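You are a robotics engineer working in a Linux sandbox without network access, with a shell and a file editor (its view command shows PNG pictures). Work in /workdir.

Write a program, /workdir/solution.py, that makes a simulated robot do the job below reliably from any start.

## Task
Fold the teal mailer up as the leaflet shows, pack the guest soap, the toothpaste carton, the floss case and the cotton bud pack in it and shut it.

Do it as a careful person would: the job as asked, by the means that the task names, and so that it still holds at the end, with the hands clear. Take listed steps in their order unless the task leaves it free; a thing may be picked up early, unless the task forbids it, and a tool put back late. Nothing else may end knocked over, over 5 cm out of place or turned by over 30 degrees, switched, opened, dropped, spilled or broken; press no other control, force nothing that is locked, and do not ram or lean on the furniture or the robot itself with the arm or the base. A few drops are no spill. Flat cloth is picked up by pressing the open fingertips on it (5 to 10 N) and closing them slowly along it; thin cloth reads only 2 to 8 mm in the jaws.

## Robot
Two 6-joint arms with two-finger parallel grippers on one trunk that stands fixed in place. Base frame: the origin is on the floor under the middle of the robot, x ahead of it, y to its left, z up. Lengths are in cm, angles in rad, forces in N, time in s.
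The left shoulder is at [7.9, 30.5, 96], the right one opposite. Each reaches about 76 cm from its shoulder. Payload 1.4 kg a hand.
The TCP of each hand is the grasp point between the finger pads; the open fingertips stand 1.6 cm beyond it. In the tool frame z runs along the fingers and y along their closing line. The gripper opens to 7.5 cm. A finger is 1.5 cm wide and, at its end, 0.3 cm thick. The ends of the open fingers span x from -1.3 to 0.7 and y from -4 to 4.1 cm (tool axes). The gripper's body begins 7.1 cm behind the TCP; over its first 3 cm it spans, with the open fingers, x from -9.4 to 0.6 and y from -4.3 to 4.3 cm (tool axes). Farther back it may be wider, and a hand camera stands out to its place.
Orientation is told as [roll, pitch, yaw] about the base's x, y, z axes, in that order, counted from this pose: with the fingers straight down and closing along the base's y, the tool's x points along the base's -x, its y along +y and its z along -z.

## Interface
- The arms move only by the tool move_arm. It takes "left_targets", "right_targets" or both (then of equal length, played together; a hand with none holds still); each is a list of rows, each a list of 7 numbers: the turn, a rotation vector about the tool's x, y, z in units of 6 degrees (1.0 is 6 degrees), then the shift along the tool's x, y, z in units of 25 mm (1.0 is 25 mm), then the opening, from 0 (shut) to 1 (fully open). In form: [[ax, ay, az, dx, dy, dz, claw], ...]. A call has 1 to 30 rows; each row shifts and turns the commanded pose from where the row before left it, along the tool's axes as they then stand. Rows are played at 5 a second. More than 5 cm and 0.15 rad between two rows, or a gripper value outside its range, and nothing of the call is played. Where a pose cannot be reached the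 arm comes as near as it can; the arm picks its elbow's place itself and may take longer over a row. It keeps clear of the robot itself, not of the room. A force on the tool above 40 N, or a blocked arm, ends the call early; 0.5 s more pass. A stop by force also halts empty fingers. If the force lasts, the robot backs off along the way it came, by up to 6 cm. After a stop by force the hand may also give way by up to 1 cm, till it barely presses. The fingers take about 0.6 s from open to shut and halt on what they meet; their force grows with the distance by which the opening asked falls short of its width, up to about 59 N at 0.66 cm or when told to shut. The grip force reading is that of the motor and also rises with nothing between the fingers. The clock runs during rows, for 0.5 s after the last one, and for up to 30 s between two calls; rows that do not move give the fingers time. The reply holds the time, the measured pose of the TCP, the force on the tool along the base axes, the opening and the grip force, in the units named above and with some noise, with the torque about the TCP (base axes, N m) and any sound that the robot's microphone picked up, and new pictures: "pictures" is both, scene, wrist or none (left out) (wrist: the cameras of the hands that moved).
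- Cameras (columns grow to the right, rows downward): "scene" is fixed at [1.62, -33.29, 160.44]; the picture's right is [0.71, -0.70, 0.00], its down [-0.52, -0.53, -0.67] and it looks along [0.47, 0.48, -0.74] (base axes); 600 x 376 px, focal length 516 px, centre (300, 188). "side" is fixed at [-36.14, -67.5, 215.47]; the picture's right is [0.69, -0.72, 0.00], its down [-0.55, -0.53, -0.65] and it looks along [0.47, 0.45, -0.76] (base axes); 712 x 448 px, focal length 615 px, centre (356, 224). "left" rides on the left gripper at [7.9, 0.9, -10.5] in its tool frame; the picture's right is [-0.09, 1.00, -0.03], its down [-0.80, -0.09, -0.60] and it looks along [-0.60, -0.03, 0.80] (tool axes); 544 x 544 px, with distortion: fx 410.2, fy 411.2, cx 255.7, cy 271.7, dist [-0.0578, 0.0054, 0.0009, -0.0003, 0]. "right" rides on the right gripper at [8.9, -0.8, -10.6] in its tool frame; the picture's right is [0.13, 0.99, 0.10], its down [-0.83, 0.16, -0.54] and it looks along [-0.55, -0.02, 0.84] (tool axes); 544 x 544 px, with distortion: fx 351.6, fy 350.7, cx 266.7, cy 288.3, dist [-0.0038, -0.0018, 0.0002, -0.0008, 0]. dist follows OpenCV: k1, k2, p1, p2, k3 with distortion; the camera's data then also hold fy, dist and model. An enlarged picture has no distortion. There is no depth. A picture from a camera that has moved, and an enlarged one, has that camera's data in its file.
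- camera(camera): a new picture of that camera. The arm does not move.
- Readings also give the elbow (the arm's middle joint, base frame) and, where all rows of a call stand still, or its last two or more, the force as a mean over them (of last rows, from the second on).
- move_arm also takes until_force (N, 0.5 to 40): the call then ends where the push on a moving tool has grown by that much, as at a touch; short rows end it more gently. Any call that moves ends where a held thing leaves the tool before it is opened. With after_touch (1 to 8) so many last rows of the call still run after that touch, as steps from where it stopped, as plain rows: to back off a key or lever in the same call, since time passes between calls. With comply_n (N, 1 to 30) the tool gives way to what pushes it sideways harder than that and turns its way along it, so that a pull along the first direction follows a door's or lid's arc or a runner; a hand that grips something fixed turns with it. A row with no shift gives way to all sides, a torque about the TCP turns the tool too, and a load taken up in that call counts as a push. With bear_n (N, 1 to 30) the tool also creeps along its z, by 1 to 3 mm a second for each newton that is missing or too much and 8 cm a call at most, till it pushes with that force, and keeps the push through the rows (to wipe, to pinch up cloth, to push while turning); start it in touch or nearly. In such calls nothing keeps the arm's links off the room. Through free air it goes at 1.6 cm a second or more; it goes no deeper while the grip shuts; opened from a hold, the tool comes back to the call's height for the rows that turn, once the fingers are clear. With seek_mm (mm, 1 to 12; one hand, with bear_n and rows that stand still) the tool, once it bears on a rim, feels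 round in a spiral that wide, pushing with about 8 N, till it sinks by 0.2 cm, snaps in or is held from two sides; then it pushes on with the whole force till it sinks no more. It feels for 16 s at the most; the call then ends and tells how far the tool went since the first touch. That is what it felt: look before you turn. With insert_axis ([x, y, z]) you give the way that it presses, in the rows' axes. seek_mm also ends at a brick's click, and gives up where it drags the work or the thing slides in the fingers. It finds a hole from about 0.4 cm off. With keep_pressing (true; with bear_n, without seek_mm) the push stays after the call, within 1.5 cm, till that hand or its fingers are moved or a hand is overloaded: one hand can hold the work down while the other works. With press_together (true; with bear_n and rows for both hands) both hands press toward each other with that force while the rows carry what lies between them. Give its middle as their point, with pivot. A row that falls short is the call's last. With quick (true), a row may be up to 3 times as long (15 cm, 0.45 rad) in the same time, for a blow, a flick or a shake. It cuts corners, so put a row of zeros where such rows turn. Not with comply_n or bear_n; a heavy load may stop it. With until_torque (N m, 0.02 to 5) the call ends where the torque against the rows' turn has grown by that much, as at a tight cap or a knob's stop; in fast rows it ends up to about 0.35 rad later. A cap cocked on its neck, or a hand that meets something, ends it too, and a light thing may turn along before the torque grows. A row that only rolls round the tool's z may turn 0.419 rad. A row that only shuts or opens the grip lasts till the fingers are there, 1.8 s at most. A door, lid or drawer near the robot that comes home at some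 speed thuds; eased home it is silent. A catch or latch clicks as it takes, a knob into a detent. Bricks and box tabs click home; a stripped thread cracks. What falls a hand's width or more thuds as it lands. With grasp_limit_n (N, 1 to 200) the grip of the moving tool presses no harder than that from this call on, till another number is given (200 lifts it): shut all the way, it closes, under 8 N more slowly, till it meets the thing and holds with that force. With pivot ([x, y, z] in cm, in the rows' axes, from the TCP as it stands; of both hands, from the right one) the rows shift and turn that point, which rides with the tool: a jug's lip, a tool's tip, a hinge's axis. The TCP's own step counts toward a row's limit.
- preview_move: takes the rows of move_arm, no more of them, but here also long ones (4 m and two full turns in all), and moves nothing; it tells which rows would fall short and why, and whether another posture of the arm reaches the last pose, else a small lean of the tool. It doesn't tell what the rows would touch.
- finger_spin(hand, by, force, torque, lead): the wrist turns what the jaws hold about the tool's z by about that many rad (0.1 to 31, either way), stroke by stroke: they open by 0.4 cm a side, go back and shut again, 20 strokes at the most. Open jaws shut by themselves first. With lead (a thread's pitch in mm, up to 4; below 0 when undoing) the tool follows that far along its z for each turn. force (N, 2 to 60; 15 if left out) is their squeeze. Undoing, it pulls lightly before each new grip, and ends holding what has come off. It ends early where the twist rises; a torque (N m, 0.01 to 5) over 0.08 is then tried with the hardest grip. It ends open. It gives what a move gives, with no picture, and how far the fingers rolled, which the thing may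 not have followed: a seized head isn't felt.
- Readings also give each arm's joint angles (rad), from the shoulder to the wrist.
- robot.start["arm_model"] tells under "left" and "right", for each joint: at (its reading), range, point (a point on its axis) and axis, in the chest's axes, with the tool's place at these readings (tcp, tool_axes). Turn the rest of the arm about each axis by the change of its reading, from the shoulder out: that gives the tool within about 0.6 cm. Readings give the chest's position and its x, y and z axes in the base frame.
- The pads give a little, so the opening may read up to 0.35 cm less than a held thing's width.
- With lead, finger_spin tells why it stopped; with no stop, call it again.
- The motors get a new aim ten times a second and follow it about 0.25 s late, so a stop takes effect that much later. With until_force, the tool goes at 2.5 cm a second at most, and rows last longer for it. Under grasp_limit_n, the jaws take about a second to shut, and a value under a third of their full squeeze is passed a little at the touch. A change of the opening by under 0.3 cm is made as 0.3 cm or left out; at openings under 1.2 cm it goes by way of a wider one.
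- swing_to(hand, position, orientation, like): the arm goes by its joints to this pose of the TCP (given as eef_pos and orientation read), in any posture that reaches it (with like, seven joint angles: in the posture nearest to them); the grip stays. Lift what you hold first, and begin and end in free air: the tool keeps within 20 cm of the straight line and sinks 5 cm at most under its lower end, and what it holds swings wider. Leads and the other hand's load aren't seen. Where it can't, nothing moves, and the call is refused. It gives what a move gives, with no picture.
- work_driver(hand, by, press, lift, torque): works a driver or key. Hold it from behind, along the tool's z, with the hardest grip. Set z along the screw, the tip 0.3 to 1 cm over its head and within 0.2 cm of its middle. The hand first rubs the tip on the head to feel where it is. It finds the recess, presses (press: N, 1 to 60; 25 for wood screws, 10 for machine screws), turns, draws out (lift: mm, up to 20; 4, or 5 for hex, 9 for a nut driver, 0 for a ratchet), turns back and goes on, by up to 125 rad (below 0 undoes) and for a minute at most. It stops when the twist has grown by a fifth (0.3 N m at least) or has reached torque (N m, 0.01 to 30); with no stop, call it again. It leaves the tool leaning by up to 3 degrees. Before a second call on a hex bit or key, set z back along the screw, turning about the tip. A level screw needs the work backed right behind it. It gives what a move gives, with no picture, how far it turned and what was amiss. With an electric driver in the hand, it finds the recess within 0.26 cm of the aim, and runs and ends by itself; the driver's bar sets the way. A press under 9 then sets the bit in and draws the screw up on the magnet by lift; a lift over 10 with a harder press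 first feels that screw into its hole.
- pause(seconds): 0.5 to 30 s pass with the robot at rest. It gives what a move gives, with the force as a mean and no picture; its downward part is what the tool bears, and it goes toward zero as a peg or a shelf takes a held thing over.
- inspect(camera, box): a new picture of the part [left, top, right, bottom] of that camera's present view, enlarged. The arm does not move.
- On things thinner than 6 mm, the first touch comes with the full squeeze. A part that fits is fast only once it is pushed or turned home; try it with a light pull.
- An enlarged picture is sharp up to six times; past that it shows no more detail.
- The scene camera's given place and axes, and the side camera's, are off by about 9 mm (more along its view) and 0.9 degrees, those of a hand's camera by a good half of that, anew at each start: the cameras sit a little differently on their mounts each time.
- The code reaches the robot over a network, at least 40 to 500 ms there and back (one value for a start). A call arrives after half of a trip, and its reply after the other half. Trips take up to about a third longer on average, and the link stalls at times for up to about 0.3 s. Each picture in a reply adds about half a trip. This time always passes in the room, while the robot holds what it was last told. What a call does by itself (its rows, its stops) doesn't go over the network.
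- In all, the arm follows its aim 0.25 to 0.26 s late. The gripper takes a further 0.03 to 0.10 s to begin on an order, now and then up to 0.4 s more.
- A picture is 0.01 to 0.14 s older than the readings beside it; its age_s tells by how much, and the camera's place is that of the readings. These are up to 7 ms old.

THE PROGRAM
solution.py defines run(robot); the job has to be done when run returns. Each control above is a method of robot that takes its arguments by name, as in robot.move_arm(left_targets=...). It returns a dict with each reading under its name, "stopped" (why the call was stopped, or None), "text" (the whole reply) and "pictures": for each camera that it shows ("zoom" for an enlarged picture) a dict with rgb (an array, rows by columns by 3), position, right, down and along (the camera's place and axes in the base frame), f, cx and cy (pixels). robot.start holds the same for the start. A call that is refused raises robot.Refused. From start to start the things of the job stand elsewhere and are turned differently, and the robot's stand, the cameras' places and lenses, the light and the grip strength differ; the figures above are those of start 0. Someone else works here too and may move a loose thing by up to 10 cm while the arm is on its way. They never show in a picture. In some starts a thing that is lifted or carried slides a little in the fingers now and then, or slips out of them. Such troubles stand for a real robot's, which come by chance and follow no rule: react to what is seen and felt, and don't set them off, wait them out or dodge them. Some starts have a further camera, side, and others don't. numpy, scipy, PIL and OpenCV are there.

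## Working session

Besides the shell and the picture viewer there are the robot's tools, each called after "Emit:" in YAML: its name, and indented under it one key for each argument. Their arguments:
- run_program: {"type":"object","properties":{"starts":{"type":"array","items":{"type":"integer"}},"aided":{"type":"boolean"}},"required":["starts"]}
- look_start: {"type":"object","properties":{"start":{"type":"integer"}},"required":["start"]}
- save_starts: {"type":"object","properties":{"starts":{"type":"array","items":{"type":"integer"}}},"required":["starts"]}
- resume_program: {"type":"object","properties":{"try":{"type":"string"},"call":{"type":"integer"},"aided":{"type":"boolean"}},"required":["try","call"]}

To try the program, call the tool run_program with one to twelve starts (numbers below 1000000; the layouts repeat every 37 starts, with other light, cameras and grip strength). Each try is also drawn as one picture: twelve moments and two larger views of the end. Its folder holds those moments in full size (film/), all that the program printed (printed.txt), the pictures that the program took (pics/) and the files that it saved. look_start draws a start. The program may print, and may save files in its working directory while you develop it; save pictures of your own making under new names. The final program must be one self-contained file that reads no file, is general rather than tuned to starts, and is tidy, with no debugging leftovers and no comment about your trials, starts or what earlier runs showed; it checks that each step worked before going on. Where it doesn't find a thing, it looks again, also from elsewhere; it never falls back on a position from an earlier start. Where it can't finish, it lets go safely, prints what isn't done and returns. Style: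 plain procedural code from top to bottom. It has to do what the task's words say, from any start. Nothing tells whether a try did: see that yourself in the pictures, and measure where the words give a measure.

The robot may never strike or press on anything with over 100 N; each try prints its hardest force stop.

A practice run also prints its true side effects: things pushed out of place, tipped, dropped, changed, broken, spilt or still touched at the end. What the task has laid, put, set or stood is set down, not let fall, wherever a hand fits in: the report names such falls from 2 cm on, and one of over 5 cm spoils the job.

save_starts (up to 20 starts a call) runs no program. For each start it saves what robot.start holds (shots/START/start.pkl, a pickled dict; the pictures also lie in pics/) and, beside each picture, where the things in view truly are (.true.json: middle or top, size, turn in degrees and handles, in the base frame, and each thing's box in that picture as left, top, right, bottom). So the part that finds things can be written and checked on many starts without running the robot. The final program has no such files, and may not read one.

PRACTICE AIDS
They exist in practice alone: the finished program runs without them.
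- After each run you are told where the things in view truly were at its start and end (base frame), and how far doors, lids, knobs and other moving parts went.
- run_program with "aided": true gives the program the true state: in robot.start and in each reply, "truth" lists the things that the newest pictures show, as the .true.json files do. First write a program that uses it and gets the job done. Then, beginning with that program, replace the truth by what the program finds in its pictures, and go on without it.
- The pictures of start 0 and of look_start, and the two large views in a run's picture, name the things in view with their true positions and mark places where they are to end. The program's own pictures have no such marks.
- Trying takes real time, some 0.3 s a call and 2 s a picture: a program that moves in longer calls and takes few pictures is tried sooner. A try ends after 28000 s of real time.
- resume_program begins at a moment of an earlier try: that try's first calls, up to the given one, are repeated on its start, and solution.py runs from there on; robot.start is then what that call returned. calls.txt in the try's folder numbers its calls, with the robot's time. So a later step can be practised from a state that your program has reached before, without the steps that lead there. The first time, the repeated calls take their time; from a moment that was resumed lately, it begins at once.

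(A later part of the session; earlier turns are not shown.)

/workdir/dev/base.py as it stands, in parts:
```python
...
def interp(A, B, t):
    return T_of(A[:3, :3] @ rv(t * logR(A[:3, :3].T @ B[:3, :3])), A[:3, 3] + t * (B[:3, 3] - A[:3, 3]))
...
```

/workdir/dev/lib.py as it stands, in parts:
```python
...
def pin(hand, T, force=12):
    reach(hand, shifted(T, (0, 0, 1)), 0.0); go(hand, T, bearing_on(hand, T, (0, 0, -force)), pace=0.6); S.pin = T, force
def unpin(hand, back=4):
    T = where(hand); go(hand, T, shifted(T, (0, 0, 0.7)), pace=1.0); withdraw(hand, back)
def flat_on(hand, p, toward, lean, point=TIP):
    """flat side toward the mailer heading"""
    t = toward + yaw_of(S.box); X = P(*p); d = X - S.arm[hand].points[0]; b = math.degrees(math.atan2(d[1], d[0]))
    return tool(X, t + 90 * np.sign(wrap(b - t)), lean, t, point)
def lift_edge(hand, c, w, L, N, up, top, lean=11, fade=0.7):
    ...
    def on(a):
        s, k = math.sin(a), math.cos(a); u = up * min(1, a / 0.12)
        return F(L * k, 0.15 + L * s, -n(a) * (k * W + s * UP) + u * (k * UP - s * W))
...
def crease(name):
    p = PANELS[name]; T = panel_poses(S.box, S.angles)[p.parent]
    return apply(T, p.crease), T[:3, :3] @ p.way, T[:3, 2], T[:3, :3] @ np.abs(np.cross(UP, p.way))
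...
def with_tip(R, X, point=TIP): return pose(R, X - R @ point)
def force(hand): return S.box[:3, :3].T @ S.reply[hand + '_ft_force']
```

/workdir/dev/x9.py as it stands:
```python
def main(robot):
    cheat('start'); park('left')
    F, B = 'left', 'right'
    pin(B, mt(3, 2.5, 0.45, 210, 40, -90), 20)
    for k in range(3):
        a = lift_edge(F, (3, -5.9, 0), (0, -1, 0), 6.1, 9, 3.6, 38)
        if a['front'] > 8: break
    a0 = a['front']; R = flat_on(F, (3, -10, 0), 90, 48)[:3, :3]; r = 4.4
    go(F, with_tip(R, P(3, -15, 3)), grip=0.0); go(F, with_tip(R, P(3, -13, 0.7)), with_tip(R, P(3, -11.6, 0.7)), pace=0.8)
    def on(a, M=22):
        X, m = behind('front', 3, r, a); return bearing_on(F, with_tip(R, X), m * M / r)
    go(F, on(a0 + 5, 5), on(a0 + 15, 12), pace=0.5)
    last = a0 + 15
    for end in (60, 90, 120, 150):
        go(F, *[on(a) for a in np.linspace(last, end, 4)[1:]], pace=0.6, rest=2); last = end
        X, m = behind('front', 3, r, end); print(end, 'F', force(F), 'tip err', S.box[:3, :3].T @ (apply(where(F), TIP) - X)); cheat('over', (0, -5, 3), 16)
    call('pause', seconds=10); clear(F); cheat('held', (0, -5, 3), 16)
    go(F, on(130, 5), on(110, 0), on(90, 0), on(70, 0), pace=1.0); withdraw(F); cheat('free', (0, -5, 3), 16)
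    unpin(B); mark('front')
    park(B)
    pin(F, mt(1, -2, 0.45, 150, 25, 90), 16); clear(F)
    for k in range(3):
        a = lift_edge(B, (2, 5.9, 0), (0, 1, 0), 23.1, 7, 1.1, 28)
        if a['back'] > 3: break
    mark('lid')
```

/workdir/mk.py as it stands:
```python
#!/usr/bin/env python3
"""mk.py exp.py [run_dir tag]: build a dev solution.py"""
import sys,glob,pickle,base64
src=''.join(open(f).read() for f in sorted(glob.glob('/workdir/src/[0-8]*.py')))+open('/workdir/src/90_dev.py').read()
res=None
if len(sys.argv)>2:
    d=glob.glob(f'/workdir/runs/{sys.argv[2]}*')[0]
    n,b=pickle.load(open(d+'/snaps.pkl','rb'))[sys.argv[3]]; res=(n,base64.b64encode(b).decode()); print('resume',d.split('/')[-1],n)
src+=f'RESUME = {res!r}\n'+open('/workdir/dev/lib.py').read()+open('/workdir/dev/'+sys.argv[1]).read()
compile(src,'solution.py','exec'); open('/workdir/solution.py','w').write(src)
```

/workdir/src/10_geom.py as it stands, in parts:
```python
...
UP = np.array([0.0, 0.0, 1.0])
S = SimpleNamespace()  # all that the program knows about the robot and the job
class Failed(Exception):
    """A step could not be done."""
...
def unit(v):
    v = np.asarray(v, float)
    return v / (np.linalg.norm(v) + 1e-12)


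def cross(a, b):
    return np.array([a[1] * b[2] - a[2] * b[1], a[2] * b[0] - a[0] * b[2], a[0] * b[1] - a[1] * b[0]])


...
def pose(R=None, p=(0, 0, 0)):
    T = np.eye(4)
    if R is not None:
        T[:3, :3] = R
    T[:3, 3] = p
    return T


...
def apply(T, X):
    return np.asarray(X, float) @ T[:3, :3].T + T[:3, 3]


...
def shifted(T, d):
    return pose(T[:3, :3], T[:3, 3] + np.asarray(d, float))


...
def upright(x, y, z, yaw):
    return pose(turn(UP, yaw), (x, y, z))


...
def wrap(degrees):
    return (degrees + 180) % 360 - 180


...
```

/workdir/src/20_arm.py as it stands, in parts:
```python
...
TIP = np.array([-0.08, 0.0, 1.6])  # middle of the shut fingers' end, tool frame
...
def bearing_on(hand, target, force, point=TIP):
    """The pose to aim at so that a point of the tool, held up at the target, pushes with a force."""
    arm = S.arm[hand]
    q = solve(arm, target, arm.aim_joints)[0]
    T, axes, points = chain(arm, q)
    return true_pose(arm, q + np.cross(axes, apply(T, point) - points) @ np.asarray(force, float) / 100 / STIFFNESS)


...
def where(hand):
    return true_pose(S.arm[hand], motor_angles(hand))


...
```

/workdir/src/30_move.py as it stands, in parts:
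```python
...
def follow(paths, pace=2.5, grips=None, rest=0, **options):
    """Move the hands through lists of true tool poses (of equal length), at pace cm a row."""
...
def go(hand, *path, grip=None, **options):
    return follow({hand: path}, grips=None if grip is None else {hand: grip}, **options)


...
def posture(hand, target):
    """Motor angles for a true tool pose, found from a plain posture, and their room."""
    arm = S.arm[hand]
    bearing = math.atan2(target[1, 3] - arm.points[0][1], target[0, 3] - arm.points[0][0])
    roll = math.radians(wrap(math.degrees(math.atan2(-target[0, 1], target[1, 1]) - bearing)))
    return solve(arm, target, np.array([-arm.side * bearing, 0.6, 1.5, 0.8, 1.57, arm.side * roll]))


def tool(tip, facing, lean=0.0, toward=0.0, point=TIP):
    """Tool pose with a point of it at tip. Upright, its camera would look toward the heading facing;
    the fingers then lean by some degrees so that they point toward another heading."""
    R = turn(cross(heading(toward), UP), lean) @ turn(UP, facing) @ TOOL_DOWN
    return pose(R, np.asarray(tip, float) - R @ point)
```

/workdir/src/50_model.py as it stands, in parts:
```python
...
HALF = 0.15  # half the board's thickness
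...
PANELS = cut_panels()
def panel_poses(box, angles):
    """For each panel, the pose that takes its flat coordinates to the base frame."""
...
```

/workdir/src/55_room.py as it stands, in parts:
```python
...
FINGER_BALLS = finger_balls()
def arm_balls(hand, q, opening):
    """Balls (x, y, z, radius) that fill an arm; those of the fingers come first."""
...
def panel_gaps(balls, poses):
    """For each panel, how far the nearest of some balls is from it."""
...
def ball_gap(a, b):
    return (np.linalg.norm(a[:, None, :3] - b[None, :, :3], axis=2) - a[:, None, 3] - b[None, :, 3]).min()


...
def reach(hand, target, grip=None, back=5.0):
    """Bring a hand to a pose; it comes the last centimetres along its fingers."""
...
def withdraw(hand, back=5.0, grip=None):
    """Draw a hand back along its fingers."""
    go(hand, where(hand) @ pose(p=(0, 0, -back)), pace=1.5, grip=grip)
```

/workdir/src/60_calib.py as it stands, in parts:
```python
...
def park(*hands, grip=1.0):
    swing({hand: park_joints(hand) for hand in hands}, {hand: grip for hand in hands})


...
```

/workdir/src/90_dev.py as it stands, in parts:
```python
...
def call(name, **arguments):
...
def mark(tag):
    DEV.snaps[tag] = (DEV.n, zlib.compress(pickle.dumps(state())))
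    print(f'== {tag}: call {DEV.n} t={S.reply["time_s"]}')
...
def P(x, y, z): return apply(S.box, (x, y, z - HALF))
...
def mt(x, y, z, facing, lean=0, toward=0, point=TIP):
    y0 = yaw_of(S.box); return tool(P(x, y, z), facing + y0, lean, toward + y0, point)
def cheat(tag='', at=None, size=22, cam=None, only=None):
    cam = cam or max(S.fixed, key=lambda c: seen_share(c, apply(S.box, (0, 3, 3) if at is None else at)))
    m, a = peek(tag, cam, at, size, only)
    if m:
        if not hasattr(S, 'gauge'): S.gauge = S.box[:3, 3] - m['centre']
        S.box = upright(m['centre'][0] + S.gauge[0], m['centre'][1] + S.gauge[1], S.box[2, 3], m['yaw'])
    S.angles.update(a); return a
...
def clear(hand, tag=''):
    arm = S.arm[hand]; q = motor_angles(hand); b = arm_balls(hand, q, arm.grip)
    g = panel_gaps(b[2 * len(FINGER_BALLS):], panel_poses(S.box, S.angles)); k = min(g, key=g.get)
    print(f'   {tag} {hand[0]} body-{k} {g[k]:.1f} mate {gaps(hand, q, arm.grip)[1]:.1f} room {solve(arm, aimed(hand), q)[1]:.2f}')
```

View /workdir/m.png

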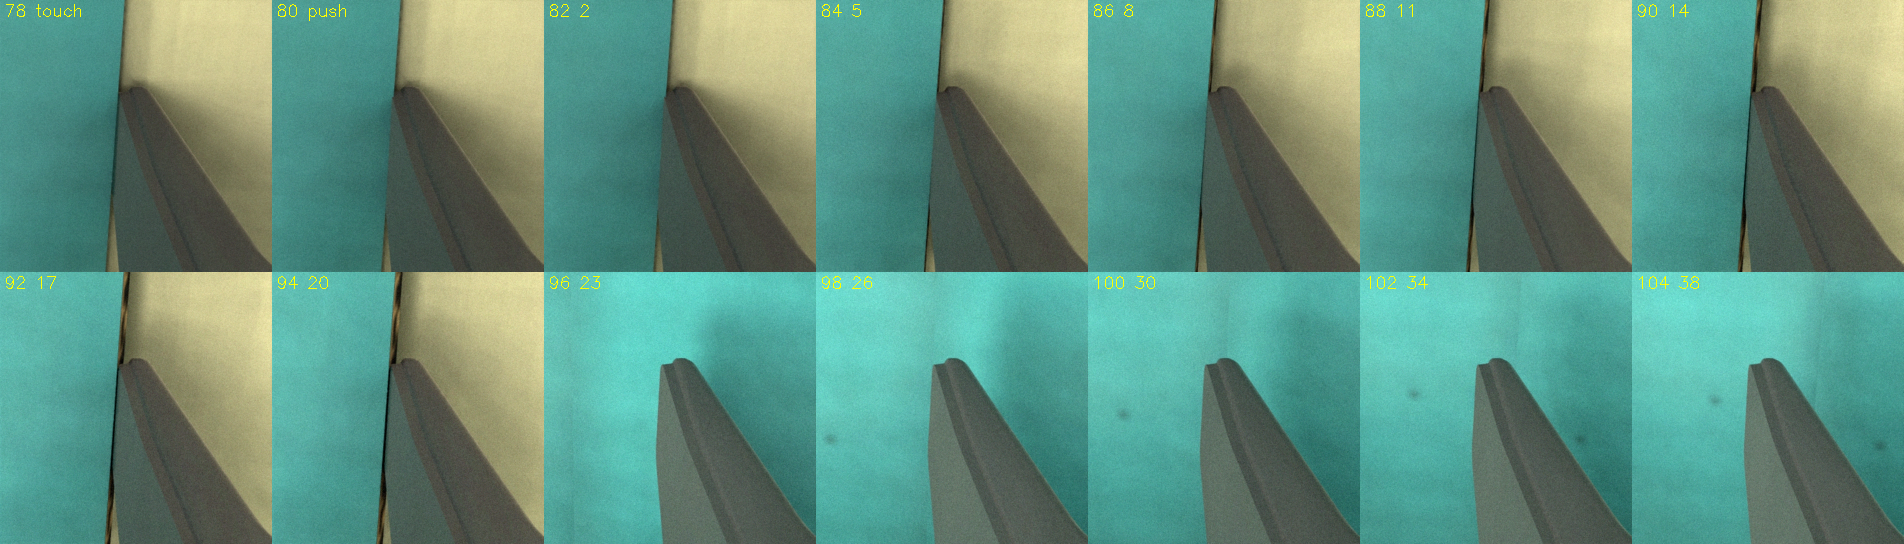

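```bash
cd /workdir && python3 - <<'EOF'
s=open('dev/lib.py').read()
s=s.replace("u = up * min(1, a / 0.12)","u = up * min(1, a / 0.2)")
open('dev/lib.py','w').write(s)
s=open('dev/x9.py').read()
s=s.replace("-90), 20)","-90), 23)").replace("6.1, 9, 3.6, 38)","6.1, 14, 5.0, 36, fade=0.9)").replace("23.1, 7, 1.1, 28)","23.1, 8, 1.4, 36)").replace("a['back'] > 3","a['back'] + a['lid'] > 5").replace("M=22","M=28")
open('dev/x9.py','w').write(s)
EOF
./mk.py x9.py 018 A
```

```text
resume 018_start12 68
```

Emit:
resume_program:
  try: "018_start12"
  call: 68
  aided: true

```text
start 12: the program ran to its end; ended at 273 s after 65 calls; force stops 0; side effects: kit box is still touched; picture: runs/025_start12/film.png
truly, at the start (base frame, cm): teal mailer middle [43.4, -0.2, 73.6], turned -156.0 degrees; guest soap middle [31.8, -34.0, 74.5], turned 145.0 degrees; teal mailer inside top [43.6, -0.6, 73.8], turned -156.0 degrees; toothpaste carton middle [44.9, 27.2, 74.5], turned 177.0 degrees; floss case middle [40.2, -30.4, 74.3], turned -172.0 degrees; cotton bud pack middle [28.5, 38.1, 74.4], turned 172.0 degrees; teal mailer right front ear middle [28.3, 2.8, 73.6], turned to -0.0 degrees (shut 90.0, open 0.0); teal mailer front wall middle [39.8, 8.0, 73.6], turned to 0.0 degrees (shut 90.0, open 0.0); teal mailer right back ear middle [35.4, -13.3, 73.6], turned to 0.0 degrees (shut 90.0, open 0.0); teal mailer right wall top middle [28.0, -6.9, 73.6], turned to 0.0 degrees (shut 90.0, open 0.0); teal mailer right outer wall middle [31.1, -5.6, 73.6], turned to -0.0 degrees (shut 90.0, open 0.0); teal mailer right inner wall middle [25.0, -8.3, 73.6], turned to 0.0 degrees (shut 90.0, open 0.0); teal mailer right lid wing middle [40.1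, -21.1, 73.6], turned to 0.0 degrees (shut 90.0, open 0.0); teal mailer back wall middle [47.0, -8.4, 73.6], turned to -0.0 degrees (shut 90.0, open 0.0); teal mailer left front ear middle [51.4, 13.0, 73.6], turned to -0.0 degrees (shut 90.0, open 0.0); teal mailer lid middle [50.5, -16.4, 73.6], turned to -0.0 degrees (shut 90.0, open 0.0)
truly, at the end (base frame, cm): teal mailer middle [40.5, 6.5, 73.6], turned -174.0 degrees; guest soap middle [31.8, -34.0, 74.5], turned 145.0 degrees; teal mailer inside top [40.5, 6.1, 73.8], turned -174.0 degrees; toothpaste carton middle [44.9, 27.2, 74.5], turned 177.0 degrees; floss case middle [40.2, -30.4, 74.3], turned -172.0 degrees; cotton bud pack middle [28.5, 38.1, 74.4], turned 172.0 degrees; teal mailer front wall middle [39.9, 12.9, 76.6], turned to 80.9 degrees (shut 90.0, open 0.0); teal mailer tuck flap middle [43.0, -19.3, 76.1], turned to 1.2 degrees (shut 90.0, open 0.0); teal mailer back wall middle [41.4, -2.4, 73.6], turned to -0.0 degrees (shut 90.0, open 0.0); teal mailer lid middle [42.2, -11.0, 74.6], turned to 9.7 degrees (shut 90.0, open 0.0); teal mailer right front ear middle [27.3, 11.7, 76.5], turned to -1.0 degrees (shut 90.0, open 0.0); teal mailer right outer wall middle [27.2, 5.3, 73.6], turned to 0.0 degrees (shut 90.0, open 0.0); teal mailer left front ear middle [52.4, 14.1, 76.5], turned to -1.0 degrees (shut 90.0, open 0.0); teal mailer left outer wall middle [53.8, 7.8, 73.6], turned to 0.0 degrees (shut 90.0, open 0.0); teal mailer right lid wing middle [30.8, -12.2, 74.6], turned to -0.1 degrees (shut 90.0, open 0.0); teal mailer right wall top middle [23.8, 4.9, 73.6], turned to -0.0 degrees (shut 90.0, open 0.0)
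truly, parts that move: teal mailer right front ear turns from 90 (shut) to 0 (open) degrees: -0 at the start, -12.4 to -0 on the way, -1 at the end; teal mailer front wall turns from 90 (shut) to 0 (open) degrees: 0 at the start, 0 to 140.7 on the way, 80.9 at the end; teal mailer right back ear turns from 90 (shut) to 0 (open) degrees: 0 at the start, 0 to 0 on the way, 0 at the end; teal mailer right wall top turns from 90 (shut) to 0 (open) degrees: 0 at the start, 0 to 0 on the way, -0 at the end; teal mailer right outer wall turns from 90 (shut) to 0 (open) degrees: -0 at the start, -0 to -0 on the way, 0 at the end; teal mailer right inner wall turns from 90 (shut) to 0 (open) degrees: 0 at the start, 0 to 0 on the way, -0 at the end; teal mailer right lid wing turns from 90 (shut) to 0 (open) degrees: 0 at the start, -0.1 to 0 on the way, -0.1 at the end; teal mailer back wall turns from 90 (shut) to 0 (open) degrees: -0 at the start, -0 to 12.2 on the way, -0 at the end
[69] start ([40.5, 6.6, 73.6], -174.0, 0) {}
 lift [  2.93 -12.24   0.17] [  3.   -11.88   0.2 ] [  3.   -11.85   0.86] [  3.02 -11.43   2.55] [ -0.15 -13.86   0.  ]
[80] up ([40.5, 6.6, 73.6], -174.0, 0) {'front': 22.5}
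[82] free ([40.5, 6.6, 73.6], -174.0, 0) {'front': 5.4}
 lift [  3.   -12.57   0.15] [  3.05 -11.78   0.2 ] [  3.07 -11.66   1.02] [  3.06 -10.71   3.23] [ -0.72 -11.59   0.7 ]
[89] up ([40.5, 6.6, 73.6], -174.0, 0) {'front': 35.9}
[91] free ([40.5, 6.6, 73.6], -174.0, 0) {'front': 15.1}
60 F [-0.68 -4.55 -2.8 ] tip err [-0.02  0.35  0.47]
[96] over ([40.5, 6.6, 73.6], -174.0, 0) {'front': 65.9}
90 F [-1.22 -3.99 -0.8 ] tip err [0.02 0.37 0.12]
[98] over ([40.5, 6.6, 73.6], -174.0, 0) {'front': 94.7}
120 F [-0.53 -4.07  1.1 ] tip err [0.07 0.29 0.17]
[100] over ([40.5, 6.6, 73.6], -174.0, 0) {'front': 121.7}
150 F [ 1.73 -5.51  7.6 ] tip err [ 0.06 -0.29  0.58]
[102] over ([40.5, 6.6, 73.6], -174.0, 0) {'front': 140.7, 'right front ear': -12.2, 'left front ear': -12.2}
    l body-front 7.7 mate 7.8 room 0.75
[104] held ([40.5, 6.6, 73.6], -174.0, 0) {'front': 140.7, 'right front ear': -12.4, 'left front ear': -12.4}
[107] free ([40.5, 6.6, 73.6], -174.0, 0) {'front': 83.6}
== front: call 109 t=207.3
    l body-front 1.1 mate 46.9 room 1.08
 lift [ 2.19 29.14  0.12] [ 2.21 28.92  0.13] [ 2.21 28.7   3.09] [ 2.1  21.65 13.08] [ 1.36 -0.44 -0.2 ]
[121] up ([40.5, 6.5, 73.6], -174.0, 0) {'front': 80.9}
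[123] free ([40.5, 6.5, 73.6], -174.0, 0) {'front': 80.9}
 lift [ 2.17 29.02  0.13] [ 2.17 28.81  0.14] [ 2.21 28.6   3.07] [ 2.22 23.9  13.03] [0.54 4.17 0.9 ]
[131] up ([40.5, 6.5, 73.6], -174.0, 0) {'front': 80.9, 'flap': 5.4, 'lid': 30.7, 'back': 12.2}
[133] free ([40.5, 6.5, 73.6], -174.0, 0) {'front': 80.9, 'lid': 9.7}
== lid: call 133 t=273.2
```

```bash
cd /workdir && cat > dev/off.py <<'EOF'
import sys,glob,pickle,zlib,itertools
RESUME=None
exec(''.join(open(f).read() for f in sorted(glob.glob('/workdir/src/*.py')))+open('/workdir/dev/lib.py').read())
def load(run,tag):
    d=glob.glob(f'/workdir/runs/{run}*')[0]; n,b=pickle.load(open(d+'/snaps.pkl','rb'))[tag]; vars(S).update(pickle.loads(zlib.decompress(b)))
def score(hand,T,states,skip=('floor',),grip=0.0,mate=None):
    q,room=posture(hand,T)
    if room<0: return -9,room,''
    b=arm_balls(hand,q,grip); best=(99,'')
    nf=2*len(FINGER_BALLS)
    for a in states:
        P_=panel_poses(S.box,a)
        g=panel_gaps(b[:-6],{k:v for k,v in P_.items() if k not in skip}); g.update({k+'*':v for k,v in panel_gaps(b[nf:-6],{k:v for k,v in P_.items() if k in skip}).items()})
        k=min(g,key=g.get)
        if g[k]<best[0]: best=(g[k],k)
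    t=(b[nf:,2]-b[nf:,3]).min()-S.table
    if t<best[0]: best=(t,'table')
    t=(np.maximum(b[:-6,0]-12,b[:-6,2]-104)-b[:-6,3]).min()
    if t<best[0]: best=(t,'trunk')
    if mate is not None:
        t=min(ball_gap(b,m) for m in mate)
        if t<best[0]: best=(t,'mate')
    return best[0],room,best[1]
def search(hand,tips,states,skip=('floor',),facings=range(0,360,20),leans=(0,15,25,35,45),towards=range(0,360,30),top=8,**k):
    out=[]
    for tip in tips:
        for f in facings:
            for l in leans:
                for t in (towards if l else (0,)):
                    g,room,w=score(hand,mt(*tip,f,l,t),states,skip,**k)
                    if room>0.15: out.append((round(g,1),round(room,2),w,tip,f,l,t))
    out.sort(reverse=True)
    for o in out[:top]: print(o)
EOF
cat > dev/k5.py <<'EOF'
exec(open('/workdir/dev/off.py').read()); load('018','A'); S.box=upright(41,7,S.box[2,3],180)
for top in (110,122):
  print(top); search('left',[(x,y,0.45) for x in (4,8) for y in (-3,-1)],[dict(front=82,back=top,flap=50),dict(front=82,back=top-12,flap=50)],facings=range(60,260,30),towards=range(60,211,30),top=6)
EOF
time python3 dev/k5.py
```

```text
110
(np.float64(-0.4), np.float64(0.91), 'front', (8, -1, 0.45), 180, 35, 90)
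(np.float64(-0.4), np.float64(0.91), 'front', (4, -1, 0.45), 180, 35, 90)
(np.float64(-0.4), np.float64(0.66), 'front', (4, -1, 0.45), 150, 45, 120)
(np.float64(-0.4), np.float64(0.5), 'front', (8, -1, 0.45), 150, 45, 120)
(np.float64(-0.4), np.float64(0.34), 'flap', (8, -1, 0.45), 240, 35, 180)
(np.float64(-0.5), np.float64(0.81), 'flap', (4, -1, 0.45), 180, 35, 120)
122
(np.float64(-0.7), np.float64(0.72), 'front', (8, -3, 0.45), 210, 45, 90)
(np.float64(-0.7), np.float64(0.71), 'front', (4, -3, 0.45), 210, 45, 90)
(np.float64(-0.7), np.float64(0.64), 'front', (4, -3, 0.45), 150, 45, 120)
(np.float64(-0.7), np.float64(0.47), 'front', (8, -3, 0.45), 150, 45, 120)
(np.float64(-0.7), np.float64(0.4), 'right front ear', (8, -3, 0.45), 240, 35, 180)
(np.float64(-0.8), np.float64(0.66), 'front', (4, -3, 0.45), 180, 45, 120)
real	0m3.013s
user	0m3.068s
sys	0m0.048s
```

```bash
cd /workdir && cat > dev/k5.py <<'EOF'
exec(open('/workdir/dev/off.py').read()); load('018','A'); S.box=upright(41,7,S.box[2,3],180)
for top in (105,118):
  print(top); search('left',[(x,y,0.45) for x in (4,8) for y in (-3,-1.5,0)],[dict(front=82,back=t,lid=5) for t in range(85,top+1,4)],facings=range(90,260,30),leans=(10,20,25,30,35,45),towards=range(60,211,30),top=5)
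print('front flat'); search('left',[(x,y,0.45) for x in (4,) for y in (-5,)],[dict(back=t,lid=5,flap=50) for t in range(100,141,5)],facings=range(90,260,30),leans=(45,50,55,58),towards=range(60,211,15),top=5)
EOF
sed -i 's/out.append((round(g,1),round(room,2)/out.append((round(float(g),1),round(float(room),2)/' dev/off.py; python3 dev/k5.py
```

```text
105
(0.7, 1.03, 'front', (4, -1.5, 0.45), 180, 20, 90)
(0.5, 1.04, 'flap', (8, -1.5, 0.45), 180, 20, 90)
(0.5, 0.96, 'front', (4, -1.5, 0.45), 180, 25, 120)
(0.4, 0.78, 'flap', (8, -1.5, 0.45), 180, 25, 120)
(0.2, 1.08, 'front', (4, 0, 0.45), 180, 25, 90)
118
(-0.1, 0.52, 'flap', (8, 0, 0.45), 180, 45, 120)
(-0.4, 0.99, 'flap', (4, -1.5, 0.45), 180, 30, 90)
(-0.4, 0.91, 'flap', (4, 0, 0.45), 180, 35, 90)
(-0.4, 0.74, 'front', (4, 0, 0.45), 180, 45, 90)
(-0.5, 0.74, 'front', (8, 0, 0.45), 180, 45, 90)
front flat
(-0.1, 0.55, 'flap', (4, -5, 0.45), 210, 58, 105)
(-0.1, 0.5, 'flap', (4, -5, 0.45), 180, 58, 75)
(-0.1, 0.34, 'flap', (4, -5, 0.45), 240, 55, 135)
(-0.1, 0.22, 'table', (4, -5, 0.45), 240, 58, 135)
(-0.3, 0.6, 'flap', (4, -5, 0.45), 210, 55, 105)
```

```bash
cd /workdir && cat >> dev/lib.py <<'EOF'
def rounder(hand, name, along, r, h, orient, point=TIP):
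    """on(a, moment, inward): aim that holds the tip at a spot riding with the panel"""
    c, w, n, e = crease(name)
    def on(a, M=0.0, N=0.0):
        s, k = math.sin(math.radians(a)), math.cos(math.radians(a)); u, m = k * w + s * n, k * n - s * w
        d = r * u + h * m; t = (r * m - h * u) / (d @ d)
        return bearing_on(hand, with_tip(orient(a) if callable(orient) else orient, c + along * e + d, point), M * t - N * unit(d), point)
    return on
def steps(a, b, by=12): return np.linspace(a, b, 1 + max(1, math.ceil(abs(b - a) / by)))[1:]
def raise_edge(hand, name, along, L, N=14, up=5.0, top=40):
    p = PANELS[name]; c = p.crease + along * np.abs(np.cross(UP, p.way))
    for k in range(4):
        a = lift_edge(hand, c, p.way, L, N, up, top, fade=0.9)
        if a[name] > 9: return a
    raise Failed('lift')
def fold_up(hand, name, along, L, end, M, wait=0, lean=48, r=None):
    p = PANELS[name]; c = p.crease + along * np.abs(np.cross(UP, p.way)); w = p.way; toward = math.degrees(math.atan2(-w[1], -w[0]))
    R = flat_on(hand, c + 4 * w, toward, lean)[:3, :3]; a0 = S.angles[name]; r = r or L - 1.7
    on = rounder(hand, name, along, r, -0.35, R)
    reach(hand, with_tip(R, P(*(c + (L + 1.2) * w + 0.7 * UP))), 0.0, 2)
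    go(hand, with_tip(R, P(*(c + (L - 0.5) * w + 0.7 * UP))), on(a0 + 5, 0.2 * M), on(a0 + 15, 0.6 * M), pace=0.5)
    go(hand, *[on(a, M) for a in steps(a0 + 15, end)], pace=0.7, rest=2); print('F', force(hand))
    if wait: call('pause', seconds=wait)
    cheat(name + ' over', c, 16)
    go(hand, *[on(a) for a in steps(end, 0.5 * end - 12)], pace=1.2); withdraw(hand, 4)
    return cheat(name + ' free', c, 16)
EOF
cat > dev/x13.py <<'EOF'
def main(robot):
    cheat('start'); park('left')
    F, B = 'left', 'right'
    pin(B, mt(3, 1, 0.45, 210, 40, -90), 23)
    raise_edge(F, 'front', 3, 6.1); withdraw(F); unpin(B); park(B)
    pin(F, mt(2, 15, 0.45, 150, 42, 90), 23)
    raise_edge(B, 'flap', 2, 5.55, up=4.5); withdraw(B, 3)
    fold_up(B, 'flap', 2, 5.55, 95, 17.6)
    unpin(F); mark('flap')
    pin(F, mt(3, -5.0, 0.45, 180, 54, 90), 14); clear(F)
    b = math.radians(S.angles['flap']); R = flat_on(B, (3, 24, 0), -90, 40)[:3, :3]
    r, h = 17.55 + 1.8 * math.cos(b) + 0.35 * math.sin(b), 1.8 * math.sin(b) - 0.35 * math.cos(b)
    on = rounder(B, 'back', 3, r, h, R)
    reach(B, with_tip(R, P(3, 30, 1.0)), 0.0, 2); go(B, with_tip(R, P(3, 27, 1.0)), on(0), on(0, 5, 2), on(5, 18, 3), on(14, 30, 3), pace=0.6); cheat('14')
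    last = 14
    for end in (35, 60, 80, 100):
        go(B, *[on(a, 23, 2.2) for a in steps(last, end, 8)], pace=1, rest=1); last = end; print(force(B)); clear(B); clear(F); cheat(f'{end}')
    go(B, *[on(a, 0, 0) for a in steps(100, 42, 8)], pace=2); cheat('free'); mark('half')
EOF
./mk.py x13.py 018 A
```

```text
resume 018_start12 68
```

Emit:
resume_program:
  try: "018_start12"
  call: 68
  aided: true

```text
start 12: the program ran to its end; ended at 276 s after 76 calls; force stops 0; side effects: kit box is still touched; kit box flap is still touched; kit box front is still touched; picture: runs/026_start12/film.png
truly, at the start (base frame, cm): teal mailer middle [43.4, -0.2, 73.6], turned -156.0 degrees; guest soap middle [31.8, -34.0, 74.5], turned 145.0 degrees; teal mailer inside top [43.6, -0.6, 73.8], turned -156.0 degrees; toothpaste carton middle [44.9, 27.2, 74.5], turned 177.0 degrees; floss case middle [40.2, -30.4, 74.3], turned -172.0 degrees; cotton bud pack middle [28.5, 38.1, 74.4], turned 172.0 degrees; teal mailer right front ear middle [28.3, 2.8, 73.6], turned to -0.0 degrees (shut 90.0, open 0.0); teal mailer front wall middle [39.8, 8.0, 73.6], turned to 0.0 degrees (shut 90.0, open 0.0); teal mailer right back ear middle [35.4, -13.3, 73.6], turned to 0.0 degrees (shut 90.0, open 0.0); teal mailer right wall top middle [28.0, -6.9, 73.6], turned to 0.0 degrees (shut 90.0, open 0.0); teal mailer right outer wall middle [31.1, -5.6, 73.6], turned to -0.0 degrees (shut 90.0, open 0.0); teal mailer right inner wall middle [25.0, -8.3, 73.6], turned to 0.0 degrees (shut 90.0, open 0.0); teal mailer right lid wing middle [40.1, -21.1, 73.6], turned to 0.0 degrees (shut 90.0, open 0.0); teal mailer back wall middle [47.0, -8.4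, 73.6], turned to -0.0 degrees (shut 90.0, open 0.0); teal mailer left front ear middle [51.4, 13.0, 73.6], turned to -0.0 degrees (shut 90.0, open 0.0); teal mailer lid middle [50.5, -16.4, 73.6], turned to -0.0 degrees (shut 90.0, open 0.0)
truly, at the end (base frame, cm): teal mailer middle [40.4, 6.6, 73.6], turned -174.0 degrees; guest soap middle [31.8, -34.0, 74.5], turned 145.0 degrees; teal mailer inside top [40.5, 6.2, 73.8], turned -174.0 degrees; toothpaste carton middle [44.9, 27.2, 74.5], turned 177.0 degrees; floss case middle [40.2, -30.4, 74.3], turned -172.0 degrees; cotton bud pack middle [28.5, 38.1, 74.4], turned 172.0 degrees; teal mailer tuck flap middle [42.3, -12.7, 88.1], turned to 35.6 degrees (shut 90.0, open 0.0); teal mailer front wall middle [39.6, 15.3, 74.7], turned to 21.3 degrees (shut 90.0, open 0.0); teal mailer lid middle [41.9, -8.0, 81.6], turned to 1.0 degrees (shut 90.0, open 0.0); teal mailer right front ear middle [27.1, 14.0, 74.7], turned to 0.0 degrees (shut 90.0, open 0.0); teal mailer right outer wall middle [27.1, 5.3, 73.7], turned to 0.8 degrees (shut 90.0, open 0.0); teal mailer right lid wing middle [30.5, -9.2, 81.6], turned to 0.1 degrees (shut 90.0, open 0.0); teal mailer back wall middle [41.2, -1.5, 75.7], turned to 41.5 degrees (shut 90.0, open 0.0); teal mailer right wall top middle [23.7, 5.0, 73.7], turned to -0.0 degrees (shut 90.0, open 0.0); teal mailer left front ear middle [52.2, 16.4, 74.7], turned to 0.0 degrees (shut 90.0, open 0.0); teal mailer left lid wing middle [53.3, -7.0, 81.6], turned to 0.0 degrees (shut 90.0, open 0.0)
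truly, parts that move: teal mailer right front ear turns from 90 (shut) to 0 (open) degrees: -0 at the start, -0 to -0 on the way, 0 at the end; teal mailer front wall turns from 90 (shut) to 0 (open) degrees: 0 at the start, 0 to 67.2 on the way, 21.3 at the end; teal mailer right back ear turns from 90 (shut) to 0 (open) degrees: 0 at the start, 0 to 0 on the way, 0 at the end; teal mailer right wall top turns from 90 (shut) to 0 (open) degrees: 0 at the start, 0 to 0 on the way, -0 at the end; teal mailer right outer wall turns from 90 (shut) to 0 (open) degrees: -0 at the start, -0 to 3.2 on the way, 0.8 at the end; teal mailer right inner wall turns from 90 (shut) to 0 (open) degrees: 0 at the start, 0 to 0 on the way, -0 at the end; teal mailer right lid wing turns from 90 (shut) to 0 (open) degrees: 0 at the start, 0 to 0.1 on the way, 0.1 at the end; teal mailer back wall turns from 90 (shut) to 0 (open) degrees: -0 at the start, -0 to 92 on the way, 41.5 at the end
[69] start ([40.5, 6.6, 73.6], -174.0, 0) {}
 lift [  2.88 -12.22   0.15] [  2.95 -11.89   0.21] [  2.96 -11.85   0.83] [  2.97 -11.27   2.82] [  0.01 -13.27   0.7 ]
[80] up ([40.5, 6.6, 73.6], -174.0, 0) {'front': 25.3}
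[82] free ([40.5, 6.6, 73.6], -174.0, 0) {'front': 6.8}
 lift [  3.01 -12.46   0.16] [  3.06 -11.72   0.19] [  3.08 -11.54   1.27] [ 2.9  -8.5   3.84] [-0.13 -6.02 -0.5 ]
[89] up ([40.5, 6.6, 73.6], -174.0, 0) {'front': 67.2}
[91] free ([40.5, 6.6, 73.6], -174.0, 0) {'front': 34.4}
 lift [ 2.13 29.53  0.13] [ 2.17 28.75  0.12] [ 2.15 28.7   0.72] [ 2.2  28.24  2.49] [-1.28 11.7  -1.  ]
[105] up ([40.5, 6.6, 73.6], -174.0, 0) {'flap': 24.4}
[107] free ([40.5, 6.6, 73.6], -174.0, 0) {'flap': 6.4}
 lift [ 2.1  29.46  0.12] [ 2.1  28.59  0.15] [ 2.13 28.48  0.94] [ 2.14 27.71  2.73] [-0.19 11.58  1.8 ]
[114] up ([40.5, 6.6, 73.6], -174.0, 0) {'flap': 35.0}
[116] free ([40.5, 6.6, 73.6], -174.0, 0) {'flap': 15.0}
F [-1.52  6.59 -0.8 ]
[122] flap over ([40.5, 6.6, 73.6], -174.0, 0) {'flap': 72.3}
[125] flap free ([40.5, 6.6, 73.6], -174.0, 0) {'flap': 35.4}
== flap: call 127 t=247.9
    l body-front 1.6 mate 35.3 room 0.79
[134] 14 ([40.4, 6.6, 73.7], -174.0, 1) {'flap': 48.2, 'front': 22.5, 'lid': 6.5, 'back': 7.2}
[ 0.04  2.31 -0.2 ]
    r body-flap 7.5 mate 32.1 room 0.67
    l body-front 1.9 mate 27.9 room 0.79
[136] 35 ([40.4, 6.8, 75.0], -174.0, 14) {'flap': 36.1, 'front': 25.6, 'lid': 7.5, 'right outer': 3.2, 'back': 9.2}
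[-0.73  3.6   1.3 ]
    r body-flap 11.8 mate 28.1 room 0.64
    l body-front 1.7 mate 25.2 room 0.79
[138] 60 ([40.4, 6.7, 74.5], -174.0, 8) {'flap': 35.6, 'front': 25.6, 'lid': 14.0, 'right outer': 1.9, 'back': 39.7}
[-0.02  1.71  0.4 ]
    r body-flap 3.9 mate 23.5 room 0.68
    l body-front 1.7 mate 20.2 room 0.79
[140] 80 ([40.4, 6.7, 74.2], -174.0, 6) {'front': 25.6, 'flap': 35.6, 'lid': 11.3, 'back': 67.6}
[0.92 2.02 1.3 ]
    r body-flap 1.7 mate 18.0 room 0.75
    l body-front 1.7 mate 14.6 room 0.79
[142] 100 ([40.4, 6.6, 74.0], -174.0, 3) {'front': 25.0, 'flap': 35.6, 'lid': 9.8, 'back': 92.0}
[144] free ([40.4, 6.6, 73.6], -174.0, 0) {'flap': 35.6, 'front': 21.3, 'back': 41.5}
== half: call 144 t=276.3
```

```bash
cd /workdir && cat > src/70_touch.py <<'EOF'
# ---------------------------------------------------------------- working on the mailer with a fingertip

CREASE_MOMENT = 1.0  # N cm that a centimetre of crease resists with


def at(x, y, z):
    """The point at x, y of the mailer's frame and z above the table."""
    return apply(S.box, (x, y, z - HALF))


def bearing_of(v):
    return math.degrees(math.atan2(v[1], v[0]))


def stance(facing, lean=0.0, toward=0.0):
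    """A tool's axes, with the headings counted in the mailer's frame."""
    return S.box[:3, :3] @ tool((0, 0, 0), facing, lean, toward)[:3, :3]


def flat_on(hand, place, push, lean):
    """A tool's axes with the flat of its fingers toward a push, leaning into it."""
    toward = bearing_of(push)
    return tool(place, toward + 90 * np.sign(wrap(bearing_of(place - S.arm[hand].points[0]) - toward)), lean, toward)[:3, :3]


def placed(R, place, point=TIP):
    return pose(R, place - R @ point)


def tip_of(hand, point=TIP):
    return apply(where(hand), point)


class Hinge:
    """A place on a panel's crease, and directions about it."""

    def __init__(self, name, along=0.0):
        panel = PANELS[name]
        parent = panel_poses(S.box, S.angles)[panel.parent]
        axis = np.abs(cross(UP, panel.way))
        self.centre = apply(parent, panel.crease + along * axis)
        self.flat, self.normal = parent[:3, :3] @ panel.way, parent[:3, 2]
        self.length = ((panel.outline - panel.crease[:2]) @ panel.way[:2]).max()
        self.moment = CREASE_MOMENT * np.ptp(panel.outline @ axis[:2])

    def out(self, angle):
        return math.cos(math.radians(angle)) * self.flat + math.sin(math.radians(angle)) * self.normal

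    def spot(self, angle, radius, inside=-0.35):
        return self.centre + radius * self.out(angle) + inside * self.out(angle + 90)

    def polar(self, place, low=-90):
        a, b = (place - self.centre) @ self.flat, (place - self.centre) @ self.normal
        return math.hypot(a, b), (math.degrees(math.atan2(b, a)) - low) % 360 + low


def span(begin, end, step=12.0):
    return np.linspace(begin, end, 1 + max(1, math.ceil(abs(end - begin) / step)))[1:]


def pin(hand, R, place, force):
    """Hold the mailer down with shut fingertips."""
    T = placed(R, place)
    reach(hand, shifted(T, UP), 0.0)
    go(hand, T, bearing_on(hand, T, -force * UP), pace=0.8)
    S.pin = SimpleNamespace(hand=hand, pose=T, force=force)


def braced(push):
    """The aim of the pinning hand that takes its share of a sideways push."""
    return bearing_on(S.pin.hand, S.pin.pose, -S.pin.force * UP - 0.5 * push * (1, 1, 0))


def unpin():
    hand, T = S.pin.hand, where(S.pin.hand)
    go(hand, T, shifted(T, 0.7 * UP), pace=1.2)
    withdraw(hand, 5)


def prise_once(hand, hinge, length, push, top):
    """Press a pad against a flat panel's edge and lift it by friction. Tells whether it got to the angle top."""
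    R = flat_on(hand, hinge.spot(0, length), -hinge.flat, 11)
    pad = np.array([TIP[0], 3.8 * np.sign(R[:, 1] @ hinge.flat), TIP[2]])

    def aim(place, force):
        return bearing_on(hand, placed(R, place, pad), force, pad)

    edge = hinge.spot(0, length, -HALF)
    reach(hand, placed(R, edge + 1.3 * hinge.flat + UP, pad), 1.0, 3)
    go(hand, aim(edge + 1.3 * hinge.flat, -3 * UP), aim(edge, -3 * UP - 3 * hinge.flat), pace=0.4, rest=1)
    length = min(length + 0.3, hinge.polar(tip_of(hand, pad))[0])
    follow({hand: [aim(hinge.spot(0, length, -HALF), -3 * UP - push * hinge.flat)], S.pin.hand: [braced(-push * hinge.flat)]}, pace=0.6)
    angle, extra, held = 0.0, 0.0, True
    for _ in range(25):
        press = push * np.interp(angle, (16, 30), (1, 0.7))
        lift = hinge.moment / length * np.interp(angle, (0, 13, 25), (0.6, 1.35, 1.1)) + extra
        go(hand, aim(hinge.spot(angle + 4, length, 0), lift * hinge.out(angle + 90) - press * hinge.out(angle + 2)), pace=0.25)
        before, (radius, angle) = angle, hinge.polar(tip_of(hand, pad))
        held = radius > 0.9 * length - 0.6
        extra += np.clip(0.15 * (3.5 - (angle - before)), -0.8, 0.6) * 6 / length
        if angle > top or not held:
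            break
    print('   prise', _, round(angle), round(radius, 1), round(extra, 1))
    lowered = [aim(hinge.spot(a, length, 0), -hinge.out(a)) for a in span(angle, 0.4 * angle)] if held else []
    follow({hand: lowered + [placed(R, hinge.spot(0.4 * angle, length, 0) + 2 * hinge.flat + UP * (not held), pad)],
            S.pin.hand: [braced(0 * UP)]}, pace=0.8)
    withdraw(hand, 3)
    return held


def push_round(hand, hinge, axes, begin, end, radius, inside=-0.35, wait=0.0, steep=0.0):
    """Turn a panel with a fingertip on its outer face, and let it spring back. axes(angle) are the tool's axes."""
    def aim(angle, share):
        place = hinge.spot(angle, radius, inside)
        r, a = hinge.polar(place)
        return bearing_on(hand, placed(axes(angle), place), share * hinge.moment / r * (hinge.out(a + 90) - steep * hinge.out(a)))

    go(hand, aim(begin, 0), aim(begin + 4, 0.5), *[aim(a, 1.1) for a in span(begin + 4, end)], pace=max(0.7, radius / 10), rest=1)
    lead = end
    for _ in range(3):
        short = wrap(hinge.polar(hinge.spot(end, radius, inside))[1] - hinge.polar(tip_of(hand))[1])
        print('   short', round(short), np.round(hinge.polar(tip_of(hand)), 1), S.box[:3, :3].T @ S.reply[hand + '_ft_force'])
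        if short < 3:
            break
        lead += min(short, 12)
        go(hand, aim(lead, 1.1), pace=0.7, rest=1)
    if wait:
        call("pause", seconds=wait)
    look('over')
    go(hand, *[aim(a, 0) for a in span(end, 0.5 * end - 14)], pace=max(1.2, radius / 7))
EOF
cat > dev/lib.py <<'EOF'
def look(tag='', at=None, size=22): return cheat(tag, at, size)
def force(hand): return S.box[:3, :3].T @ S.reply[hand + '_ft_force']
def prise(hand, name, along, push, top, length=None, watch=None):
    for _ in range(4):
        hinge = Hinge(name, along)
        prise_once(hand, hinge, length or hinge.length, push, top); look('prised')
        if sum(S.angles.get(n, 0) for n in watch or [name]) > 9: return
    raise Failed('prise')
def fold_up(hand, name, along, end, wait=0, lean=48):
    hinge = Hinge(name, along); L = hinge.length; R = flat_on(hand, hinge.spot(0, 4), -hinge.flat, lean)
    a0 = S.angles[name]; z = max(0.5, (L - 1.7) * math.sin(math.radians(a0)) - 0.5)
    reach(hand, placed(R, hinge.spot(0, L + 1.2, z)), 0.0, 2); go(hand, placed(R, hinge.spot(0, L - 0.7, z)), pace=0.8)
    push_round(hand, hinge, lambda a: R, a0, end, L - 1.7, wait=wait); withdraw(hand, 4); look(name)
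EOF
cat > dev/x14.py <<'EOF'
def main(robot):
    look('start'); park('left')
    F, B = 'left', 'right'
    pin(B, stance(210, 40, -90), at(3, 1, 0.45), 23)
    prise(F, 'front', 3, 14, 36); unpin(); park(B)
    pin(F, stance(150, 42, 90), at(2, 15, 0.45), 23)
    prise(B, 'flap', 2, 14, 36)
    fold_up(B, 'flap', 2, 95)
    unpin(); mark('flap')
    pin(F, stance(180, 54, 90), at(3, -2.5, 0.45), 17); clear(F)
    b = math.radians(S.angles['flap']); hinge = Hinge('back', 3); R = flat_on(B, at(3, 24, 0), -hinge.flat, 40)
    r, h = 17.55 + 1.2 * math.cos(b) + 0.35 * math.sin(b), 1.2 * math.sin(b) - 0.35 * math.cos(b)
    reach(B, placed(R, at(3, 29.5, 0.8)), 0.0, 2); go(B, placed(R, at(3, 26, 0.8)), pace=1)
    push_round(B, hinge, lambda a: R, 0, 80, r, h, steep=1.5); look('half'); mark('half')
    R = flat_on(B, at(3, 12, 0), -hinge.flat, 50); a0 = S.angles['back']
    go(B, placed(R, hinge.spot(a0, 19, -4)), placed(R, hinge.spot(a0 + 12, 9.5, -0.5)), pace=1.5)
    push_round(B, hinge, lambda a: R, a0 + 15, 141, 9.5, wait=10); clear(F); withdraw(B); look('back')
    unpin(); look('free'); mark('back')
EOF
./mk.py x14.py 018 A
```

```text
resume 018_start12 68
```

Emit:
resume_program:
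  try: "018_start12"
  call: 68
  aided: true

```text
start 12: the program ran to its end; ended at 317 s after 125 calls; force stops 0; side effects: none; picture: runs/027_start12/film.png
truly, at the start (base frame, cm): teal mailer middle [43.4, -0.2, 73.6], turned -156.0 degrees; guest soap middle [31.8, -34.0, 74.5], turned 145.0 degrees; teal mailer inside top [43.6, -0.6, 73.8], turned -156.0 degrees; toothpaste carton middle [44.9, 27.2, 74.5], turned 177.0 degrees; floss case middle [40.2, -30.4, 74.3], turned -172.0 degrees; cotton bud pack middle [28.5, 38.1, 74.4], turned 172.0 degrees; teal mailer right front ear middle [28.3, 2.8, 73.6], turned to -0.0 degrees (shut 90.0, open 0.0); teal mailer front wall middle [39.8, 8.0, 73.6], turned to 0.0 degrees (shut 90.0, open 0.0); teal mailer right back ear middle [35.4, -13.3, 73.6], turned to 0.0 degrees (shut 90.0, open 0.0); teal mailer right wall top middle [28.0, -6.9, 73.6], turned to 0.0 degrees (shut 90.0, open 0.0); teal mailer right outer wall middle [31.1, -5.6, 73.6], turned to -0.0 degrees (shut 90.0, open 0.0); teal mailer right inner wall middle [25.0, -8.3, 73.6], turned to 0.0 degrees (shut 90.0, open 0.0); teal mailer right lid wing middle [40.1, -21.1, 73.6], turned to 0.0 degrees (shut 90.0, open 0.0); teal mailer back wall middle [47.0, -8.4, 73.6], turned to -0.0 degrees (shut 90.0, open 0.0); teal mailer left front ear middle [51.4, 13.0, 73.6], turned to -0.0 degrees (shut 90.0, open 0.0); teal mailer lid middle [50.5, -16.4, 73.6], turned to -0.0 degrees (shut 90.0, open 0.0)
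truly, at the end (base frame, cm): teal mailer middle [40.5, 6.6, 73.6], turned -175.0 degrees; guest soap middle [31.8, -34.0, 74.5], turned 145.0 degrees; teal mailer inside top [40.6, 6.2, 73.8], turned -175.0 degrees; toothpaste carton middle [44.9, 27.2, 74.5], turned 177.0 degrees; floss case middle [40.2, -30.4, 74.3], turned -172.0 degrees; cotton bud pack middle [28.5, 38.1, 74.4], turned 172.0 degrees; teal mailer front wall middle [39.7, 15.3, 74.6], turned to 18.9 degrees (shut 90.0, open 0.0); teal mailer lid middle [41.3, -1.5, 85.3], turned to 1.4 degrees (shut 90.0, open 0.0); teal mailer right front ear middle [27.1, 14.0, 74.6], turned to 0.0 degrees (shut 90.0, open 0.0); teal mailer right lid wing middle [29.9, -2.6, 85.4], turned to 0.1 degrees (shut 90.0, open 0.0); teal mailer tuck flap middle [41.2, -1.0, 93.2], turned to 42.8 degrees (shut 90.0, open 0.0); teal mailer back wall middle [41.1, 0.1, 76.6], turned to 78.5 degrees (shut 90.0, open 0.0); teal mailer right outer wall middle [27.2, 5.3, 73.6], turned to 0.0 degrees (shut 90.0, open 0.0); teal mailer left front ear middle [52.2, 16.4, 74.6], turned to 0.0 degrees (shut 90.0, open 0.0); teal mailer right wall top middle [23.8, 5.0, 73.6], turned to -0.0 degrees (shut 90.0, open 0.0); teal mailer right back ear middle [28.6, -1.1, 76.5], turned to -1.3 degrees (shut 90.0, open 0.0)
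truly, parts that move: teal mailer right front ear turns from 90 (shut) to 0 (open) degrees: -0 at the start, -0 to -0 on the way, 0 at the end; teal mailer front wall turns from 90 (shut) to 0 (open) degrees: 0 at the start, 0 to 42.7 on the way, 18.9 at the end; teal mailer right back ear turns from 90 (shut) to 0 (open) degrees: 0 at the start, -2.7 to 0.1 on the way, -1.3 at the end; teal mailer right wall top turns from 90 (shut) to 0 (open) degrees: 0 at the start, 0 to 0 on the way, -0 at the end; teal mailer right outer wall turns from 90 (shut) to 0 (open) degrees: -0 at the start, -0 to -0 on the way, 0 at the end; teal mailer right inner wall turns from 90 (shut) to 0 (open) degrees: 0 at the start, 0 to 0 on the way, -0 at the end; teal mailer right lid wing turns from 90 (shut) to 0 (open) degrees: 0 at the start, 0 to 0.1 on the way, 0.1 at the end; teal mailer back wall turns from 90 (shut) to 0 (open) degrees: -0 at the start, -0 to 135.8 on the way, 78.5 at the end
[69] start ([40.5, 6.6, 73.6], -174.0, 0) {}
   prise 14 80 3.6 2.4
[95] prised ([40.5, 6.6, 73.6], -174.0, 0) {'front': 6.7}
   prise 12 40 5.5 0.8
[115] prised ([40.5, 6.6, 73.6], -174.0, 0) {'front': 19.4}
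   prise 13 106 3.4 2.1
[142] prised ([40.5, 6.5, 73.6], -174.0, 0) {'flap': 6.8}
   prise 12 40 4.9 0.9
[162] prised ([40.5, 6.5, 73.6], -174.0, 0) {'flap': 17.4}
   short 4 [ 3.7 85.7] [-0.47  4.17  0.2 ]
   short -2 [ 3.7 91.3] [-0.38  4.97  0.2 ]
[168] over ([40.5, 6.5, 73.6], -174.0, 0) {'flap': 93.3}
[171] flap ([40.5, 6.5, 73.6], -174.0, 0) {'flap': 46.8}
== flap: call 173 t=272.9
    l body-front 0.0 mate 32.9 room 0.85
   short 1 [18.4 81.1] [1.83 1.12 1.3 ]
[181] over ([40.5, 6.6, 73.6], -175.0, 0) {'flap': 53.5, 'front': 18.9, 'lid': 12.3, 'back': 69.5}
[183] half ([40.5, 6.6, 73.6], -175.0, 0) {'flap': 47.0, 'front': 18.9, 'back': 28.6}
== half: call 183 t=289.5
   short 3 [  9.6 136.3] [2.55 2.79 3.5 ]
[187] over ([40.5, 6.6, 73.6], -175.0, 0) {'lid': 4.4, 'front': 18.9, 'back': 135.8, 'flap': 42.8, 'right back ear': -2.7}
    l body-flap -0.3 mate 15.9 room 0.85
[190] back ([40.5, 6.6, 73.6], -175.0, 0) {'front': 18.9, 'back': 78.5, 'flap': 42.8}
[193] free ([40.5, 6.6, 73.6], -175.0, 0) {'front': 18.9, 'flap': 42.8, 'back': 78.5}
== back: call 193 t=317.3
```

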